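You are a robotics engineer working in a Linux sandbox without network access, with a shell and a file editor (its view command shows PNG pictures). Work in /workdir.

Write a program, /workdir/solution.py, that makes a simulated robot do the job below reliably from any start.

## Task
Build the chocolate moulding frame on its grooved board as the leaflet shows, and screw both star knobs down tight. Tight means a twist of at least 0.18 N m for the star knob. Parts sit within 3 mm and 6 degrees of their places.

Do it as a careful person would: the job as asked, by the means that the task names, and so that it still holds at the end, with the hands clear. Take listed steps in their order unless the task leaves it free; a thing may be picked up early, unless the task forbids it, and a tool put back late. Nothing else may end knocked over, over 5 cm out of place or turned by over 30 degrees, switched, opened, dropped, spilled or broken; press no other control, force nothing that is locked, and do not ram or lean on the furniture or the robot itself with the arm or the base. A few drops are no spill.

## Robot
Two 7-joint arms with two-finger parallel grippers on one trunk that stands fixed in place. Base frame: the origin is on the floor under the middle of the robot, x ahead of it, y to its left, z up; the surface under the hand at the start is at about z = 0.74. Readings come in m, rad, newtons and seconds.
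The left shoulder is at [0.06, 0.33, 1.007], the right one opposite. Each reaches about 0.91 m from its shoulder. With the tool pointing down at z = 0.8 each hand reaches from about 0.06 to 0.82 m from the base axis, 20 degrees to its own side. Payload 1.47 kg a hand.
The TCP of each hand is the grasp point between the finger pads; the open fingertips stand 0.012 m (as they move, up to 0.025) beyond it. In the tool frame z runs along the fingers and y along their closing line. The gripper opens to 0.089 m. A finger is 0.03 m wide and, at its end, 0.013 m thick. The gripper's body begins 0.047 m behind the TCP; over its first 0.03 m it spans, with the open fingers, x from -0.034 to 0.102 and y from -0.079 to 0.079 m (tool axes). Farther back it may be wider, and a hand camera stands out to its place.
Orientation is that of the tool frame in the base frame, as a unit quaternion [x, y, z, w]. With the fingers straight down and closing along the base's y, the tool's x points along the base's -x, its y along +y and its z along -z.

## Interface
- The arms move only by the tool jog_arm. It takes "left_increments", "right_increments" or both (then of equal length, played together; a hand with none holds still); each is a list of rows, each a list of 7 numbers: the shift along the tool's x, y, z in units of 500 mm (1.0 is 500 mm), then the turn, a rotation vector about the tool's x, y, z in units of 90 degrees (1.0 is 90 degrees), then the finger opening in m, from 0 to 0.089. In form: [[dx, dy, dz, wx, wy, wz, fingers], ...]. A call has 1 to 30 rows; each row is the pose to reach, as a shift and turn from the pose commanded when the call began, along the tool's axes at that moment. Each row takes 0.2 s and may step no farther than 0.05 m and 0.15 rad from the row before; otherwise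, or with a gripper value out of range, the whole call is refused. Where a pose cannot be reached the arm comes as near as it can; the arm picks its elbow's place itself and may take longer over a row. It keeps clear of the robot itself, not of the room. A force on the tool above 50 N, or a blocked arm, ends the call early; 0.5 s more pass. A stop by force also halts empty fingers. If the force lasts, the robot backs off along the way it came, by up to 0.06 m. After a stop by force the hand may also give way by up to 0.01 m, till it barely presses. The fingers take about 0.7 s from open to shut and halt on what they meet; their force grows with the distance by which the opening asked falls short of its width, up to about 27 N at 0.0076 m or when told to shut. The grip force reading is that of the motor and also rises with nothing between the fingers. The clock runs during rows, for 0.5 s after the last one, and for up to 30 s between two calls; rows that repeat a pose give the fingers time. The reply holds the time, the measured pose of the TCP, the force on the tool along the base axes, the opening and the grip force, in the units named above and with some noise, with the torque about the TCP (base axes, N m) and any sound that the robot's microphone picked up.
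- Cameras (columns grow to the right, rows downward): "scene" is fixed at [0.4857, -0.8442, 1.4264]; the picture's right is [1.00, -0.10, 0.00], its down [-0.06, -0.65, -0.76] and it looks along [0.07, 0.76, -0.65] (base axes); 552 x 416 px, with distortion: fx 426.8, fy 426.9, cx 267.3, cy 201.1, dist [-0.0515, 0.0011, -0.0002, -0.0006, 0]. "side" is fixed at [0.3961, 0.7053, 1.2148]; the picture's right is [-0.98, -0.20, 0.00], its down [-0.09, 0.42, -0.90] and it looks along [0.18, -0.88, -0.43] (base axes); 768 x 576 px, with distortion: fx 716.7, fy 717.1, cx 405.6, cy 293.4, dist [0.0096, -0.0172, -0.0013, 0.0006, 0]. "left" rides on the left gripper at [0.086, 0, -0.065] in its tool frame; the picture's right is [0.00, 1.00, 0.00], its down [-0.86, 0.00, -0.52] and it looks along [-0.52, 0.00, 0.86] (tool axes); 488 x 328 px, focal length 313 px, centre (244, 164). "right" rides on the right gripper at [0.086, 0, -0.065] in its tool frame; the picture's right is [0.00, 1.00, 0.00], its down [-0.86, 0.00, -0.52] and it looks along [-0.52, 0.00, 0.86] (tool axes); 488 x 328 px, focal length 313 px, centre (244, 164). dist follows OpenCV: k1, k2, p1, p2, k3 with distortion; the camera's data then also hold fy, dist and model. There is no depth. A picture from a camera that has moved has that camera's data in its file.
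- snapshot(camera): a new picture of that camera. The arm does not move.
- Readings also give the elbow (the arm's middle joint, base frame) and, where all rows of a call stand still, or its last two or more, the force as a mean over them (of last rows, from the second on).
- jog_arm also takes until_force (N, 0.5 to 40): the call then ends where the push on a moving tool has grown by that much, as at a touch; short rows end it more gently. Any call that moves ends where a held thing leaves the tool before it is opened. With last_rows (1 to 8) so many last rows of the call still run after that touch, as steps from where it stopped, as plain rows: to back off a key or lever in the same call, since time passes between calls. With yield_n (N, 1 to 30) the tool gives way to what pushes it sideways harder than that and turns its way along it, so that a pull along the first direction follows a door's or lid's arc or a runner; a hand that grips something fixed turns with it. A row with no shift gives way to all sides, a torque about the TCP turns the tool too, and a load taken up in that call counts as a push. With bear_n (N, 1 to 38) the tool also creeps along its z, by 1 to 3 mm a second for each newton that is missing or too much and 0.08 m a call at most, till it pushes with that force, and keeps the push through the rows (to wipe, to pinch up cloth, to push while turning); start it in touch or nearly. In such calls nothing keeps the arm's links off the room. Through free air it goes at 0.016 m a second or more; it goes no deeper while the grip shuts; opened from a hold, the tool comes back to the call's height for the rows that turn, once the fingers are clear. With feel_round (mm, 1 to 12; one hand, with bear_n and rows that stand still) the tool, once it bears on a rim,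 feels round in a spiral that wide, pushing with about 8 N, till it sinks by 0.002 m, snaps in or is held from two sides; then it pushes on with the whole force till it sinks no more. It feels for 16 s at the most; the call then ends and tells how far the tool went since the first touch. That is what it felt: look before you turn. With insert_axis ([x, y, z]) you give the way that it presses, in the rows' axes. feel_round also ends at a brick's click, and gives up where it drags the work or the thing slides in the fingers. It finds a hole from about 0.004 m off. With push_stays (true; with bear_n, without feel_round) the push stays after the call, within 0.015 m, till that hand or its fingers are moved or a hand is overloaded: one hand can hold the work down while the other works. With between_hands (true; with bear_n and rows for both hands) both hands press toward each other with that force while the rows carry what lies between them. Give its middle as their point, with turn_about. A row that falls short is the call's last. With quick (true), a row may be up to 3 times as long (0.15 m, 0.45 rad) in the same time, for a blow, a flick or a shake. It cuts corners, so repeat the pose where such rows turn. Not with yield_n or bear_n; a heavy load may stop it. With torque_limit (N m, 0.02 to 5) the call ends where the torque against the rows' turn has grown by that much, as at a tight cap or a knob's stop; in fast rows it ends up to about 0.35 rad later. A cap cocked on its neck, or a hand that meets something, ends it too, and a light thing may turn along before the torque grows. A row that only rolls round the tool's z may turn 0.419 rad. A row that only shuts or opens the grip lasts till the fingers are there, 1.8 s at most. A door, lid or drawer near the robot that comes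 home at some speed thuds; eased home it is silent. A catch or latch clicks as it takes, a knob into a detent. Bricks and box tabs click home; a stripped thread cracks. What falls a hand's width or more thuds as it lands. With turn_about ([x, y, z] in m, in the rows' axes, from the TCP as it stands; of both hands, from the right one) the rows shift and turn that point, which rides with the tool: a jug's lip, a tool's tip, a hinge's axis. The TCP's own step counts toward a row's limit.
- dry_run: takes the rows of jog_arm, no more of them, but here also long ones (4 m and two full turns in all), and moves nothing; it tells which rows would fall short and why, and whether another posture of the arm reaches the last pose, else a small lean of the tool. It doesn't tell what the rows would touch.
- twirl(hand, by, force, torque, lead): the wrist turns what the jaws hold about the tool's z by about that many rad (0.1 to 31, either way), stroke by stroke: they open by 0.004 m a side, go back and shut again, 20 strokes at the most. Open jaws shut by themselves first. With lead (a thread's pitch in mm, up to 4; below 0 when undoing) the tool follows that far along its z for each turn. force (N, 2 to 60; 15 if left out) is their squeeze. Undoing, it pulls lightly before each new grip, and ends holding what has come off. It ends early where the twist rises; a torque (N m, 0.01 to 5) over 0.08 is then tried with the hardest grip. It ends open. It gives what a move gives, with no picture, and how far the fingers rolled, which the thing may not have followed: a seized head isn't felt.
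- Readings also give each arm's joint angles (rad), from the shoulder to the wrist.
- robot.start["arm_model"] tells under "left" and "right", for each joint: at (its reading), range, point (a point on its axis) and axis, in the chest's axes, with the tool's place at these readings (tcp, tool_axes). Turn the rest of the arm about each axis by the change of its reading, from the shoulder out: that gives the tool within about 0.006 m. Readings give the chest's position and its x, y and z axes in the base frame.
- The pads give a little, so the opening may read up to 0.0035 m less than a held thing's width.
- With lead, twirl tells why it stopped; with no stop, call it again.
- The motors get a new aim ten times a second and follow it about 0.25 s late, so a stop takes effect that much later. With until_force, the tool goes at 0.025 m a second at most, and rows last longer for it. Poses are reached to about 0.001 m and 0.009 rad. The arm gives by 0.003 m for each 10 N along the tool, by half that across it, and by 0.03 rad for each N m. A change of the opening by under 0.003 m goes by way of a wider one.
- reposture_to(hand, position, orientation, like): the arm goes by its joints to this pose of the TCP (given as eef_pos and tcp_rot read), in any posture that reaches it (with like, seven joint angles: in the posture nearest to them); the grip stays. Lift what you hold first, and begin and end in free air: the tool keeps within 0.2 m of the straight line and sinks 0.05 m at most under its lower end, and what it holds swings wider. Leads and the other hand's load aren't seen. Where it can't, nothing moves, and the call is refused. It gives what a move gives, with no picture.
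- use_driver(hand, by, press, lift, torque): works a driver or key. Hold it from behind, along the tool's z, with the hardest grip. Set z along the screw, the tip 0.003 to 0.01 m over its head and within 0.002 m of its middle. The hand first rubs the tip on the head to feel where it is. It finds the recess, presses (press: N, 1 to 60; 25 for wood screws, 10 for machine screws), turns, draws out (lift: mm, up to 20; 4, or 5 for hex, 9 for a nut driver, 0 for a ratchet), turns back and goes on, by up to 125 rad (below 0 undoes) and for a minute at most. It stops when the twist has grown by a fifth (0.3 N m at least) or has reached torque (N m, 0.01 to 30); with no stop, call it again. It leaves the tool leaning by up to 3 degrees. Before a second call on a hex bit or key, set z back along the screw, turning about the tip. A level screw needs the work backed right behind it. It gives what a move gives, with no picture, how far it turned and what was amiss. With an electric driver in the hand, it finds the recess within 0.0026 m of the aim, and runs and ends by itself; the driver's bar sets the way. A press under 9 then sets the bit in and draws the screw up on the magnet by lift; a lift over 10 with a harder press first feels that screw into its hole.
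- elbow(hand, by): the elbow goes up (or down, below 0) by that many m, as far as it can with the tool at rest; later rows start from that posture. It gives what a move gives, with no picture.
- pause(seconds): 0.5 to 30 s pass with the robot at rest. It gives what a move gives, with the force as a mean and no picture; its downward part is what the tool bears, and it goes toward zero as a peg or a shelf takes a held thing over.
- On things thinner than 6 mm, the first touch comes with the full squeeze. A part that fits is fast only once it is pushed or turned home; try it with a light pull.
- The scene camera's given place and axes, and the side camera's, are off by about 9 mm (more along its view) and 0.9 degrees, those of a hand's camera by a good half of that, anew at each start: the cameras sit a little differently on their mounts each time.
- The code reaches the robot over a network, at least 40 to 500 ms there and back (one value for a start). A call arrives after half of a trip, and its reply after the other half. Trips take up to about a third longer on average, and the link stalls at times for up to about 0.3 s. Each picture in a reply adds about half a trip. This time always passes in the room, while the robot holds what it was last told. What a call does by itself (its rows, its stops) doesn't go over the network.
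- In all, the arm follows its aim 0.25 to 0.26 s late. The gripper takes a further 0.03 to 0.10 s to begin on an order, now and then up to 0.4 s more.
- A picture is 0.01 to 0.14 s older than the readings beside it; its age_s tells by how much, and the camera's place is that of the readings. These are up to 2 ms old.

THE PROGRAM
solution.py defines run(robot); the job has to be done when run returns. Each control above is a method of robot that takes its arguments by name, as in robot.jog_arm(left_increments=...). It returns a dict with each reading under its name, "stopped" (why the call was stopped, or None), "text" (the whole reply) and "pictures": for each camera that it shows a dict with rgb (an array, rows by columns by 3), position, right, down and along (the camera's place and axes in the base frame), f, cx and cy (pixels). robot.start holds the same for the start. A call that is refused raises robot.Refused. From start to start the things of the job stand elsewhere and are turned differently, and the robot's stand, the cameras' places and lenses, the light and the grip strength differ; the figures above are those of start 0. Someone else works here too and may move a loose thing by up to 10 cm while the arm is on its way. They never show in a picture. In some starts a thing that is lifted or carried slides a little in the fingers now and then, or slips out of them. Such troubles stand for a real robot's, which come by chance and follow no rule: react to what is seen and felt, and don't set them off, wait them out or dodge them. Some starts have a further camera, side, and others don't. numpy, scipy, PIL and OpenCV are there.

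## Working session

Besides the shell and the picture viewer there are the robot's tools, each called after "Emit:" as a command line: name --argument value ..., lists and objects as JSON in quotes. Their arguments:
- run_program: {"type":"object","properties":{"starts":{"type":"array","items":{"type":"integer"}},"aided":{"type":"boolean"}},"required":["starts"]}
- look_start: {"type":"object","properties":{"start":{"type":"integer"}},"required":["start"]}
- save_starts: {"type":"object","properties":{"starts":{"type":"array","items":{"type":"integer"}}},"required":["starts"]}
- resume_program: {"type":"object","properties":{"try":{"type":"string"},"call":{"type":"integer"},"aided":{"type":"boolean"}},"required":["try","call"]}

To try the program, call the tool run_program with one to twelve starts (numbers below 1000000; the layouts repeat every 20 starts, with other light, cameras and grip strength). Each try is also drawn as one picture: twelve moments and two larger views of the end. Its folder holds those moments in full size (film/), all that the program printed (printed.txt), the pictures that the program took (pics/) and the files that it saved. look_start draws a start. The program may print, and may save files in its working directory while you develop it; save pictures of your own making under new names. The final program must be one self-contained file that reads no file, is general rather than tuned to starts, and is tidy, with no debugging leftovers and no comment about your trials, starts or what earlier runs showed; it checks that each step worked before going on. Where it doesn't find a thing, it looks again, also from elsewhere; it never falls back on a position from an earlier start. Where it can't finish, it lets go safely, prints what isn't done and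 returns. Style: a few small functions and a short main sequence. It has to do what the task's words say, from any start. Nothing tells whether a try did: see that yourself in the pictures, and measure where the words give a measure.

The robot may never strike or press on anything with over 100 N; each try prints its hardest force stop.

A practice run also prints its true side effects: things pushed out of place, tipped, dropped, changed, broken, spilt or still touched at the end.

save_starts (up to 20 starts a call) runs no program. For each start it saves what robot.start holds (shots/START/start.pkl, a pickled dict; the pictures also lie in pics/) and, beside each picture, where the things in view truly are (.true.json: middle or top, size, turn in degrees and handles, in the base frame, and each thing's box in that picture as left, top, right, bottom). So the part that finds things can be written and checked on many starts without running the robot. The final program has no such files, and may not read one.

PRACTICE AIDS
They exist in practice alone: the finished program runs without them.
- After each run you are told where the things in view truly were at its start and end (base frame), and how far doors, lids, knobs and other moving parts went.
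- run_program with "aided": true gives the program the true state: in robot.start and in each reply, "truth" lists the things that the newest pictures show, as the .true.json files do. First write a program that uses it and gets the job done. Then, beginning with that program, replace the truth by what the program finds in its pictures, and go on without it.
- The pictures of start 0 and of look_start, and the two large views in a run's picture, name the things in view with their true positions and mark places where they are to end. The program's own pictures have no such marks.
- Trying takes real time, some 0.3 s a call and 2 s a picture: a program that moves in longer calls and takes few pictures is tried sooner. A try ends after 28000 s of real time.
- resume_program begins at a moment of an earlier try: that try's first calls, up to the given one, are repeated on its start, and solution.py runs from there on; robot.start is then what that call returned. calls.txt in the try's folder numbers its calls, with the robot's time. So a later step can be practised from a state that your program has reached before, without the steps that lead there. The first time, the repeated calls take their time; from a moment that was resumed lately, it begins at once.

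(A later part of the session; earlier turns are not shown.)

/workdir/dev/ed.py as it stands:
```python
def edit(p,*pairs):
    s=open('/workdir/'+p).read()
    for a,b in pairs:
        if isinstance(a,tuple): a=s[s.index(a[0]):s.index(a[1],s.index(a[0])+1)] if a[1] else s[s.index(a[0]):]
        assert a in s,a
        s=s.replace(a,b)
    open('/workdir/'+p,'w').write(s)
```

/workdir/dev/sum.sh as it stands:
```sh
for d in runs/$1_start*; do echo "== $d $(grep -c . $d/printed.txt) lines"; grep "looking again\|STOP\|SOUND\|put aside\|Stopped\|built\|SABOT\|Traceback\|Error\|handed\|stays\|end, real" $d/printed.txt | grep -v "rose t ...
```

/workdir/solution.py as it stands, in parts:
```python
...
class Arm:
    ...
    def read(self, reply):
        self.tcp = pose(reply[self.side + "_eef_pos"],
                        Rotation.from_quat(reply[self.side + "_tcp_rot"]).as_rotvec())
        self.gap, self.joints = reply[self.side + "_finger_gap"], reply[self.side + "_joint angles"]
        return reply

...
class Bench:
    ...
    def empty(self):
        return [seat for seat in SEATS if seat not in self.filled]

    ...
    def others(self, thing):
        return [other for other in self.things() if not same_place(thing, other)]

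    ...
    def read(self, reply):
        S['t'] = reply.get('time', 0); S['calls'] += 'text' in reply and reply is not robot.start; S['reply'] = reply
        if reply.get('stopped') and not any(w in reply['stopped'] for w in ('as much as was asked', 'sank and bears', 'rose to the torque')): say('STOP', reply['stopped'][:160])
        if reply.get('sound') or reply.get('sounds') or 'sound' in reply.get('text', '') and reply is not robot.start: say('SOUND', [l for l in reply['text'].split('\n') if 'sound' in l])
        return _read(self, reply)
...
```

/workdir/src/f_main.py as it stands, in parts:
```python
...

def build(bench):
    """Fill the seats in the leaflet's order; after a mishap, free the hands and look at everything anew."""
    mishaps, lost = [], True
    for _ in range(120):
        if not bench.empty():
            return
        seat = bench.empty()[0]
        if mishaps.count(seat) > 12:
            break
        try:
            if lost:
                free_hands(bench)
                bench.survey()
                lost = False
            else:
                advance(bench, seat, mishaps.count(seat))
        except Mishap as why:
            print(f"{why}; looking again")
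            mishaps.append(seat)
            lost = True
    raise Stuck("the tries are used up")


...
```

Emit:
run_program --starts '[56,59,61,76,79,78]' --aided true

```text
start 56: the program ran to its end; ended at 2388 s after 1058 calls; force stops 0; side effects: none; picture: runs/023_start56/film.png
truly, at the start (base frame, m): grooved board middle [0.461, -0.119, 0.778], turned -90.0 degrees; end slat middle [0.486, 0.203, 0.762], turned 7.0 degrees; cross slat middle [0.639, 0.112, 0.755], turned 75.0 degrees; cross slat middle [0.482, 0.243, 0.762], turned 7.0 degrees; cross slat middle [0.491, 0.164, 0.762], turned 7.0 degrees; end slat middle [0.496, 0.124, 0.762], turned 7.0 degrees; side rail middle [0.767, -0.131, 0.753], turned -84.0 degrees; dividing rail middle [0.661, -0.133, 0.76], turned -86.0 degrees; side rail middle [0.703, -0.13, 0.76], turned -86.0 degrees; clamp bar middle [0.561, -0.339, 0.75], turned -109.0 degrees; clamp bar middle [0.648, -0.433, 0.75], turned 78.0 degrees; star knob middle [0.732, -0.338, 0.752], turned -126.0 degrees; star knob middle [0.406, -0.422, 0.752], turned 66.0 degrees; cross slat holder middle [0.491, 0.164, 0.748], turned -83.0 degrees; long rail holder middle [0.661, -0.133, 0.748], turned 4.0 degrees; grinding disc middle [0.447, -0.575, 0.754], turned -90.0 degrees
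truly, at the end (base frame, m): grooved board middle [0.459, -0.12, 0.778], turned -90.0 degrees; end slat middle [0.459, -0.012, 0.779], turned 0.0 degrees; cross slat middle [0.459, -0.174, 0.779], turned 0.0 degrees; cross slat middle [0.459, -0.066, 0.779], turned 0.0 degrees; cross slat middle [0.459, -0.12, 0.779], turned 180.0 degrees; end slat middle [0.458, -0.228, 0.779], turned 0.0 degrees; side rail middle [0.526, -0.119, 0.781], turned -90.0 degrees; dividing rail middle [0.458, -0.119, 0.781], turned -90.0 degrees; side rail middle [0.391, -0.12, 0.781], turned -90.0 degrees; clamp bar middle [0.46, 0.011, 0.796], turned 90.0 degrees; clamp bar middle [0.459, -0.251, 0.796], turned 90.0 degrees; star knob middle [0.459, 0.011, 0.818], turned -157.0 degrees; star knob middle [0.458, -0.251, 0.818], turned 85.0 degrees; splash hood middle [0.598, -0.57, 0.768], turned -91.0 degrees; grinding disc middle [0.447, -0.575, 0.754], turned -90.0 degrees; bridge bar middle [0.477, -0.67, 0.749], turned -90.0 degrees
ch 0.00 lean 0.00 open 44 crowd 0.0
[2180s c1025 p277]   hover 0.97 err[-0.7 -0.3 -0.6] yaw-60.5 tilt0.0/0.0
[2185s c1028 p277]   shut gap 30.6 off [-0.9  0.2 -1.3]
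[2190s c1032 p278]   in hand 0.87 0.87 moved [0. 0. 0.] pitch 0.0 err[-0.5 -0.5 -0.2] yaw-59.7 tilt0.2/0.0
[2194s c1034 p279]   in hand 0.85 0.85 moved [0. 0. 0.] pitch 0.0 err[-0.  -0.5 -0.4] yaw-59.8 tilt0.3/0.0
[2224s c1043 p279]   inserted True part at [0.7 2.3 4. ] None
[2224s c1043 p279]   twirl 25 None ['fingers rolled: 16.755'] z 845.5
[2288s c1044 p279]   twirl 25 None ['fingers rolled: 15.708'] z 843.6
[2351s c1045 p279]   twirl 25 the twist at the wrist rose to the torque asked for ['fingers rolled: 1.92'] z 843.2
[2384s c1052 p281]   board 0.7 err[-0.4  0.6  0.1] yaw-0.1 tilt0.3/0.0
[2384s c1052 p281]   sits True 0.82 [ 0.5  0.9 -0.9] err[-0.5 -0.2 -0.7] yaw-60.4 tilt0.0/0.0 | seat err[-0.9 -0.6  0.2] yaw4.9 tilt0.3/0.0
The frame is built and both star knobs are tight.
[2388s c1053 p281] end, real 3012 cpu 287

start 59: the program ran to its end; ended at 1877 s after 909 calls; force stops 0; side effects: none; picture: runs/023_start59/film.png
truly, at the start (base frame, m): grooved board middle [0.539, -0.192, 0.778], turned -89.0 degrees; end slat middle [0.523, 0.139, 0.762], turned -5.0 degrees; cross slat middle [0.513, 0.02, 0.762], turned -5.0 degrees; cross slat middle [0.741, 0.074, 0.755], turned -72.0 degrees; cross slat middle [0.52, 0.1, 0.762], turned -5.0 degrees; end slat middle [0.516, 0.06, 0.762], turned -5.0 degrees; side rail middle [0.682, -0.185, 0.76], turned -90.0 degrees; dividing rail middle [0.8, -0.017, 0.753], turned -90.0 degrees; side rail middle [0.766, -0.185, 0.76], turned -90.0 degrees; clamp bar middle [0.573, -0.41, 0.75], turned -92.0 degrees; clamp bar middle [0.586, -0.466, 0.75], turned -93.0 degrees; star knob middle [0.546, -0.528, 0.752], turned -16.0 degrees; star knob middle [0.752, -0.436, 0.752], turned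 -95.0 degrees; cross slat holder middle [0.52, 0.1, 0.748], turned -95.0 degrees; grinding disc middle [0.497, -0.625, 0.754], turned -90.0 degrees; splash hood middle [0.647, -0.625, 0.768], turned -90.0 degrees
truly, at the end (base frame, m): grooved board middle [0.539, -0.192, 0.778], turned -89.0 degrees; end slat middle [0.538, -0.084, 0.779], turned 1.0 degrees; cross slat middle [0.54, -0.246, 0.779], turned 1.0 degrees; cross slat middle [0.538, -0.138, 0.779], turned -179.0 degrees; cross slat middle [0.539, -0.192, 0.779], turned 1.0 degrees; end slat middle [0.54, -0.3, 0.779], turned 1.0 degrees; side rail middle [0.471, -0.193, 0.781], turned -89.0 degrees; dividing rail middle [0.814, -0.016, 0.744], turned -95.0 degrees; side rail middle [0.773, -0.184, 0.76], turned -92.0 degrees; clamp bar middle [0.573, -0.41, 0.75], turned -92.0 degrees; clamp bar middle [0.586, -0.466, 0.75], turned -93.0 degrees; star knob middle [0.546, -0.528, 0.752], turned -16.0 degrees; star knob middle [0.752, -0.436, 0.752], turned -95.0 degrees; grinding disc middle [0.497, -0.625, 0.754], turned -90.0 degrees; splash hood middle [0.647, -0.625, 0.768], turned -90.0 degrees; bridge bar middle [0.527, -0.72, 0.749], turned -90.0 degrees
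 its way; looking again
[1851s c900 p313]   board 0.94 err[-0.5 -0.6 -1. ] yaw-0.4 tilt0.1/0.0
[1851s c900 p313]   sits True 0.96 [0.3 0.8 0.3] err[ 0.1  0.2 -0.7] yaw-0.5 tilt0.3/0.0 | seat err[-0.2 -0.6 -1. ] yaw-0.4 tilt0.1/0.0
[1851s c900 p313] survey board 0.94 err[-0.5 -0.6 -1. ] yaw-0.4 tilt0.1/0.0 [array([ 1.2, -4.2, -6.9, -3.6, -4.9,  7.3]), array([ -1.7,   1. ,  -7.2,   7.4, -19.9,  -2.9])]
      side rail 0.90 [ 773 -185  758]; dividing rail 0.90 [813 -16 743] LYING; clamp bar 0.94 [ 573 -410  750]; clamp bar 0.90 [ 586 -468  748]; star knob 0.98 [ 545 -529  751]; star knob 0.98 [ 752 -437  752]
[1872s c906 p315] inspect dividing rail 0.9 err[-0.2  0.1 -0.3] yaw-0.2 tilt91.0/90.0
[1872s c906 p315]   grip right hold [63.  -0.  74.6] pitch 1.57 lean 0.12 open 41 crowd 10.3
no fingertip gets to the dividing rail; looking again
Stopped: the tries are used up. Not done: dividing rail, side rail, clamp bar, clamp bar, star knob, star knob
[1877s c907 p315] end, real 2270 cpu 356

start 61: the program ran to its end; ended at 2842 s after 1392 calls; force stops 0; side effects: none; picture: runs/023_start61/film.png
truly, at the start (base frame, m): grooved board middle [0.543, -0.17, 0.778], turned -89.0 degrees; end slat middle [0.575, 0.225, 0.755], turned 180.0 degrees; cross slat middle [0.553, 0.023, 0.762], turned -2.0 degrees; cross slat middle [0.557, 0.183, 0.762], turned -2.0 degrees; cross slat middle [0.555, 0.103, 0.762], turned -2.0 degrees; end slat middle [0.68, 0.105, 0.755], turned 91.0 degrees; side rail middle [0.682, -0.185, 0.76], turned -90.0 degrees; dividing rail middle [0.724, -0.185, 0.76], turned -90.0 degrees; side rail middle [0.803, -0.217, 0.747], turned 89.0 degrees; clamp bar middle [0.503, -0.518, 0.75], turned -81.0 degrees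; clamp bar middle [0.57, -0.424, 0.75], turned -88.0 degrees; star knob middle [0.762, -0.413, 0.752], turned -15.0 degrees; star knob middle [0.435, -0.414, 0.752], turned -71.0 degrees; cross slat holder middle [0.555, 0.103, 0.748], turned -92.0 degrees; grinding disc middle [0.497, -0.625, 0.754], turned -90.0 degrees; splash hood middle [0.647, -0.625, 0.768], turned -90.0 degrees
truly, at the end (base frame, m): grooved board middle [0.539, -0.172, 0.778], turned -88.0 degrees; end slat middle [0.534, -0.064, 0.779], turned -177.0 degrees; cross slat middle [0.542, -0.226, 0.779], turned -178.0 degrees; cross slat middle [0.537, -0.118, 0.779], turned 3.0 degrees; cross slat middle [0.539, -0.172, 0.779], turned 3.0 degrees; end slat middle [0.544, -0.28, 0.779], turned -177.0 degrees; side rail middle [0.472, -0.175, 0.781], turned -87.0 degrees; dividing rail middle [0.54, -0.173, 0.781], turned -87.0 degrees; side rail middle [0.607, -0.17, 0.781], turned 93.0 degrees; clamp bar middle [0.546, -0.303, 0.796], turned -87.0 degrees; clamp bar middle [0.534, -0.042, 0.796], turned -87.0 degrees; star knob middle [0.534, -0.041, 0.818], turned -38.0 degrees; star knob middle [0.515, -0.246, 0.783], turned -159.0 degrees; grinding disc middle [0.497, -0.625, 0.754], turned -90.0 degrees; splash hood middle [0.647, -0.625, 0.768], turned -90.0 degrees; bridge bar middle [0.527, -0.72, 0.749], turned -90.0 degrees
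en 38 crowd 5.9
[2752s c1341 p447]   hover 0.15 err[ 2.9 -0.3 -4.6] yaw-16.9 tilt0.0/90.0
the star knob has been moved; looking again
[2796s c1372 p461]   board 0.69 err[-0.1 -1.4 -0.6] yaw0.7 tilt0.1/0.0
[2796s c1372 p461]   sits True 0.81 [-0.4  0.4 -0.1] err[-0.1  0.  -0.8] yaw59.4 tilt0.0/0.0 | seat err[ 0.4 -0.2 -0.8] yaw-49.3 tilt0.1/0.0
[2809s c1376 p463]   board 0.7 err[-0.  -0.  -0.8] yaw0.7 tilt0.1/0.0
[2809s c1376 p463] survey board 0.7 err[-0.  -0.  -0.8] yaw0.7 tilt0.1/0.0 [array([-1.1, -6.2,  5.8, -4.9,  9.7, -3.3]), array([-4.6, -7. ,  4.9, -5.1,  6. , -3.1])]
      star knob 0.73 [ 517 -252  775]
[2820s c1382 p465] inspect star knob 0.61 err[-0.2 -1.7  1.6] yaw1.0 tilt90.0/90.0
[2820s c1382 p465]   righting right tool z [-1.   2.3 -9.7] open 50 crowd 6.3
[2820s c1382 p465]   drag press right [ 518.5 -255.6  825.1] by [-5.5 12.9  0. ]
the star knob was hemmed in; looking again
Stopped: the tries are used up. Not done: star knob
[2841s c1388 p465] end, real 3379 cpu 400

start 76: the program ran to its end; ended at 2659 s after 1156 calls; force stops 0; side effects: none; picture: runs/023_start76/film.png
truly, at the start (base frame, m): grooved board middle [0.461, -0.119, 0.778], turned -90.0 degrees; end slat middle [0.486, 0.203, 0.762], turned 7.0 degrees; cross slat middle [0.639, 0.111, 0.755], turned 75.0 degrees; cross slat middle [0.482, 0.243, 0.762], turned 7.0 degrees; cross slat middle [0.491, 0.164, 0.762], turned 7.0 degrees; end slat middle [0.496, 0.124, 0.762], turned 7.0 degrees; side rail middle [0.767, -0.131, 0.753], turned -84.0 degrees; dividing rail middle [0.661, -0.133, 0.76], turned -86.0 degrees; side rail middle [0.703, -0.13, 0.76], turned -86.0 degrees; clamp bar middle [0.561, -0.339, 0.75], turned -109.0 degrees;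 clamp bar middle [0.648, -0.433, 0.75], turned 78.0 degrees; star knob middle [0.732, -0.339, 0.752], turned -126.0 degrees; star knob middle [0.406, -0.422, 0.752], turned 66.0 degrees; cross slat holder middle [0.491, 0.164, 0.748], turned -83.0 degrees; grinding disc middle [0.447, -0.575, 0.754], turned -90.0 degrees; splash hood middle [0.597, -0.575, 0.768], turned -90.0 degrees
truly, at the end (base frame, m): grooved board middle [0.458, -0.122, 0.778], turned -91.0 degrees; end slat middle [0.46, -0.013, 0.779], turned -1.0 degrees; cross slat middle [0.456, -0.175, 0.779], turned -1.0 degrees; cross slat middle [0.459, -0.067, 0.779], turned -1.0 degrees; cross slat middle [0.457, -0.121, 0.779], turned -1.0 degrees; end slat middle [0.455, -0.229, 0.779], turned -1.0 degrees; side rail middle [0.525, -0.122, 0.781], turned -91.0 degrees; dividing rail middle [0.457, -0.121, 0.781], turned -91.0 degrees; side rail middle [0.39, -0.119, 0.781], turned -91.0 degrees; clamp bar middle [0.461, 0.01, 0.796], turned -91.0 degrees; clamp bar middle [0.456, -0.253, 0.796], turned 89.0 degrees; star knob middle [0.455, -0.253, 0.818], turned -124.0 degrees; star knob middle [0.46, 0.009, 0.818], turned 54.0 degrees; splash hood middle [0.597, -0.575, 0.768], turned -90.0 degrees; grinding disc middle [0.447, -0.575, 0.754], turned -90.0 degrees; bridge bar middle [0.477, -0.67, 0.749], turned -90.0 degrees
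.7] yaw-0.8 tilt0.0/0.0
[2451s c1126 p343]   shut gap 30.6 off [-0.9 -0.2 -0.7]
[2463s c1131 p343]   unfold right [-0.63, 0.02, 0.38, 1.86, -0.01, 1.25, -0.98]
[2466s c1133 p344]   in hand 0.6 0.9 moved [-0.2  0.   3.4] pitch 0.0 err[-0.1 -0.5 -0.2] yaw0.3 tilt0.1/1.0
[2470s c1135 p345]   in hand 0.86 0.86 moved [0. 0. 0.] pitch 0.0 err[-0.4 -0.2 -0.9] yaw-0.4 tilt0.4/1.0
[2499s c1142 p345]   inserted True part at [-1.1  3.9  5.5] None
[2499s c1142 p345]   twirl 25 None ['fingers rolled: 16.93'] z 848.6
[2562s c1143 p345]   twirl 25 None ['fingers rolled: 15.708'] z 846.2
[2622s c1144 p345]   twirl 25 the twist at the wrist rose to the torque asked for ['fingers rolled: 1.501'] z 845.8
[2655s c1151 p347]   board 0.69 err[-0.1  0.2  0.2] yaw-0.3 tilt0.1/0.0
[2655s c1151 p347]   sits True 0.81 [ 0.3 -0.  -0.7] err[-0.4 -0.  -0.7] yaw-0.3 tilt0.0/0.0 | seat err[-0.6  0.2 -0. ] yaw32.7 tilt0.1/0.0
The frame is built and both star knobs are tight.
[2659s c1152 p347] end, real 3333 cpu 419

start 79: the program ran to its end; ended at 2332 s after 1036 calls; force stops 0; side effects: none; picture: runs/023_start79/film.png
truly, at the start (base frame, m): grooved board middle [0.539, -0.192, 0.778], turned -89.0 degrees; end slat middle [0.523, 0.139, 0.762], turned -5.0 degrees; cross slat middle [0.513, 0.02, 0.762], turned -5.0 degrees; cross slat middle [0.741, 0.074, 0.755], turned -72.0 degrees; cross slat middle [0.52, 0.099, 0.762], turned -5.0 degrees; end slat middle [0.516, 0.06, 0.762], turned -5.0 degrees; side rail middle [0.682, -0.185, 0.76], turned -90.0 degrees; dividing rail middle [0.8, -0.017, 0.753], turned -90.0 degrees; side rail middle [0.766, -0.185, 0.76], turned -90.0 degrees; clamp bar middle [0.573, -0.41, 0.75], turned -92.0 degrees; clamp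 bar middle [0.586, -0.466, 0.75], turned -93.0 degrees; star knob middle [0.546, -0.528, 0.752], turned -16.0 degrees; star knob middle [0.752, -0.436, 0.752], turned -95.0 degrees; grinding disc middle [0.497, -0.625, 0.754], turned -90.0 degrees; splash hood middle [0.647, -0.625, 0.768], turned -90.0 degrees; cross slat holder middle [0.52, 0.099, 0.748], turned -95.0 degrees
truly, at the end (base frame, m): grooved board middle [0.532, -0.194, 0.778], turned -89.0 degrees; end slat middle [0.53, -0.087, 0.779], turned 1.0 degrees; cross slat middle [0.533, -0.249, 0.779], turned -179.0 degrees; cross slat middle [0.531, -0.141, 0.779], turned -179.0 degrees; cross slat middle [0.532, -0.195, 0.779], turned 1.0 degrees; end slat middle [0.534, -0.303, 0.779], turned -179.0 degrees; side rail middle [0.464, -0.196, 0.781], turned -89.0 degrees; dividing rail middle [0.532, -0.195, 0.781], turned -89.0 degrees; side rail middle [0.6, -0.194, 0.781], turned -89.0 degrees; clamp bar middle [0.53, -0.063, 0.796], turned -89.0 degrees; clamp bar middle [0.535, -0.325, 0.796], turned -89.0 degrees; star knob middle [0.534, -0.325, 0.818], turned -33.0 degrees; star knob middle [0.53, -0.063, 0.818], turned -97.0 degrees; grinding disc middle [0.497, -0.625, 0.754], turned -90.0 degrees; splash hood middle [0.647, -0.625, 0.768], turned -90.0 degrees; bridge bar middle [0.527, -0.72, 0.749], turned -90.0 degrees
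0.00 lean 0.00 open 44 crowd 0.0
[2126s c1005 p278]   hover 0.96 err[-0.4  0.1 -0.4] yaw59.5 tilt0.0/0.0
[2132s c1008 p278]   shut gap 30.8 off [-0.7 -1.2 -0.5]
[2138s c1012 p279]   in hand 0.91 0.91 moved [0. 0. 0.] pitch 0.0 err[ 0.2 -0.3 -0.3] yaw60.2 tilt0.2/1.0
[2141s c1014 p280]   in hand 0.89 0.89 moved [0. 0. 0.] pitch 0.0 err[-0.2  0.  -0.9] yaw60.1 tilt0.2/1.0
[2172s c1022 p280]   inserted True part at [-2.1  5.1  5.9] None
[2172s c1022 p280]   twirl 25 None ['fingers rolled: 17.104'] z 845.5
[2234s c1023 p280]   twirl 25 None ['fingers rolled: 15.708'] z 843.0
[2296s c1024 p280]   twirl 25 the twist at the wrist rose to the torque asked for ['fingers rolled: 1.518'] z 842.5
[2329s c1031 p282]   board 0.69 err[ 0.2  0.1 -0.3] yaw-0.0 tilt0.0/0.0
[2329s c1031 p282]   sits True 0.83 [ 0.4  0.4 -0.5] err[-0.1  0.1 -0.8] yaw60.2 tilt0.0/0.0 | seat err[-0.3 -0.2 -0.3] yaw-56.0 tilt0.0/0.0
The frame is built and both star knobs are tight.
[2332s c1032 p282] end, real 2783 cpu 225

start 78: the program ran to its end; ended at 2413 s after 1076 calls; force stops 0; side effects: none; picture: runs/023_start78/film.png
truly, at the start (base frame, m): grooved board middle [0.485, -0.128, 0.778], turned -85.0 degrees; end slat middle [0.495, 0.217, 0.762], turned -5.0 degrees; cross slat middle [0.486, 0.097, 0.762], turned -5.0 degrees; cross slat middle [0.499, 0.257, 0.762], turned -5.0 degrees; cross slat middle [0.644, 0.15, 0.755], turned 113.0 degrees; end slat middle [0.489, 0.137, 0.762], turned -5.0 degrees; side rail middle [0.641, -0.106, 0.76], turned -82.0 degrees; dividing rail middle [0.683, -0.1, 0.76], turned -82.0 degrees; side rail middle [0.724, -0.094, 0.76], turned -82.0 degrees; clamp bar middle [0.493, -0.331, 0.75], turned -85.0 degrees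; clamp bar middle [0.595, -0.454, 0.75], turned 163.0 degrees; star knob middle [0.677, -0.433, 0.752], turned -36.0 degrees; star knob middle [0.469, -0.43, 0.752], turned -5.0 degrees; splash hood middle [0.597, -0.575, 0.768], turned -90.0 degrees; grinding disc middle [0.447, -0.575, 0.754], turned -90.0 degrees; cross slat holder middle [0.492, 0.177, 0.748], turned -95.0 degrees
truly, at the end (base frame, m): grooved board middle [0.481, -0.132, 0.778], turned -86.0 degrees; end slat middle [0.473, -0.024, 0.779], turned 4.0 degrees; cross slat middle [0.485, -0.185, 0.779], turned 4.0 degrees; cross slat middle [0.477, -0.078, 0.779], turned 4.0 degrees; cross slat middle [0.481, -0.132, 0.779], turned -176.0 degrees; end slat middle [0.489, -0.239, 0.779], turned 4.0 degrees; side rail middle [0.413, -0.137, 0.781], turned -86.0 degrees; dividing rail middle [0.48, -0.132, 0.781], turned -86.0 degrees; side rail middle [0.548, -0.127, 0.781], turned -86.0 degrees; clamp bar middle [0.47, 0.0, 0.796], turned -86.0 degrees; clamp bar middle [0.491, -0.262, 0.796], turned 94.0 degrees; star knob middle [0.49, -0.262, 0.818], turned 148.0 degrees; star knob middle [0.471, -0.001, 0.818], turned -35.0 degrees; splash hood middle [0.597, -0.575, 0.768], turned -90.0 degrees; grinding disc middle [0.447, -0.575, 0.754], turned -90.0 degrees; bridge bar middle [0.477, -0.67, 0.749], turned -90.0 degrees
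.00 lean 0.06 open 45 crowd 0.0
[2198s c1040 p279]   hover 0.97 err[ 0.2 -0.1 -0.8] yaw0.3 tilt0.0/0.0
[2209s c1047 p279]   shut gap 31.1 off [-0.3  0.5  1. ]
[2215s c1051 p280]   in hand 0.52 0.93 moved [-0.2  0.   2.9] pitch 0.0 err[ 0.6 -0.1 -0.2] yaw0.5 tilt0.2/1.0
[2219s c1053 p281]   in hand 0.91 0.91 moved [0. 0. 0.] pitch 0.0 err[-0.2  0.1  0.6] yaw0.5 tilt0.2/1.0
[2251s c1062 p281]   inserted True part at [-1.2  4.6  6.6] None
[2251s c1062 p281]   twirl 25 None ['fingers rolled: 16.93'] z 849.0
[2314s c1063 p281]   twirl 25 None ['fingers rolled: 15.708'] z 845.8
[2376s c1064 p281]   twirl 25 the twist at the wrist rose to the torque asked for ['fingers rolled: 1.937'] z 845.5
[2409s c1071 p283]   board 0.69 err[ 0.8  0.4 -0.6] yaw0.4 tilt0.1/0.0
[2409s c1071 p283]   sits True 0.77 [ 0.6  0.4 -0.5] err[ 0.4  0.1 -0.9] yaw60.5 tilt0.0/0.0 | seat err[-0.3 -0.7 -0.4] yaw-53.6 tilt0.1/0.0
The frame is built and both star knobs are tight.
[2413s c1072 p283] end, real 2996 cpu 278
```

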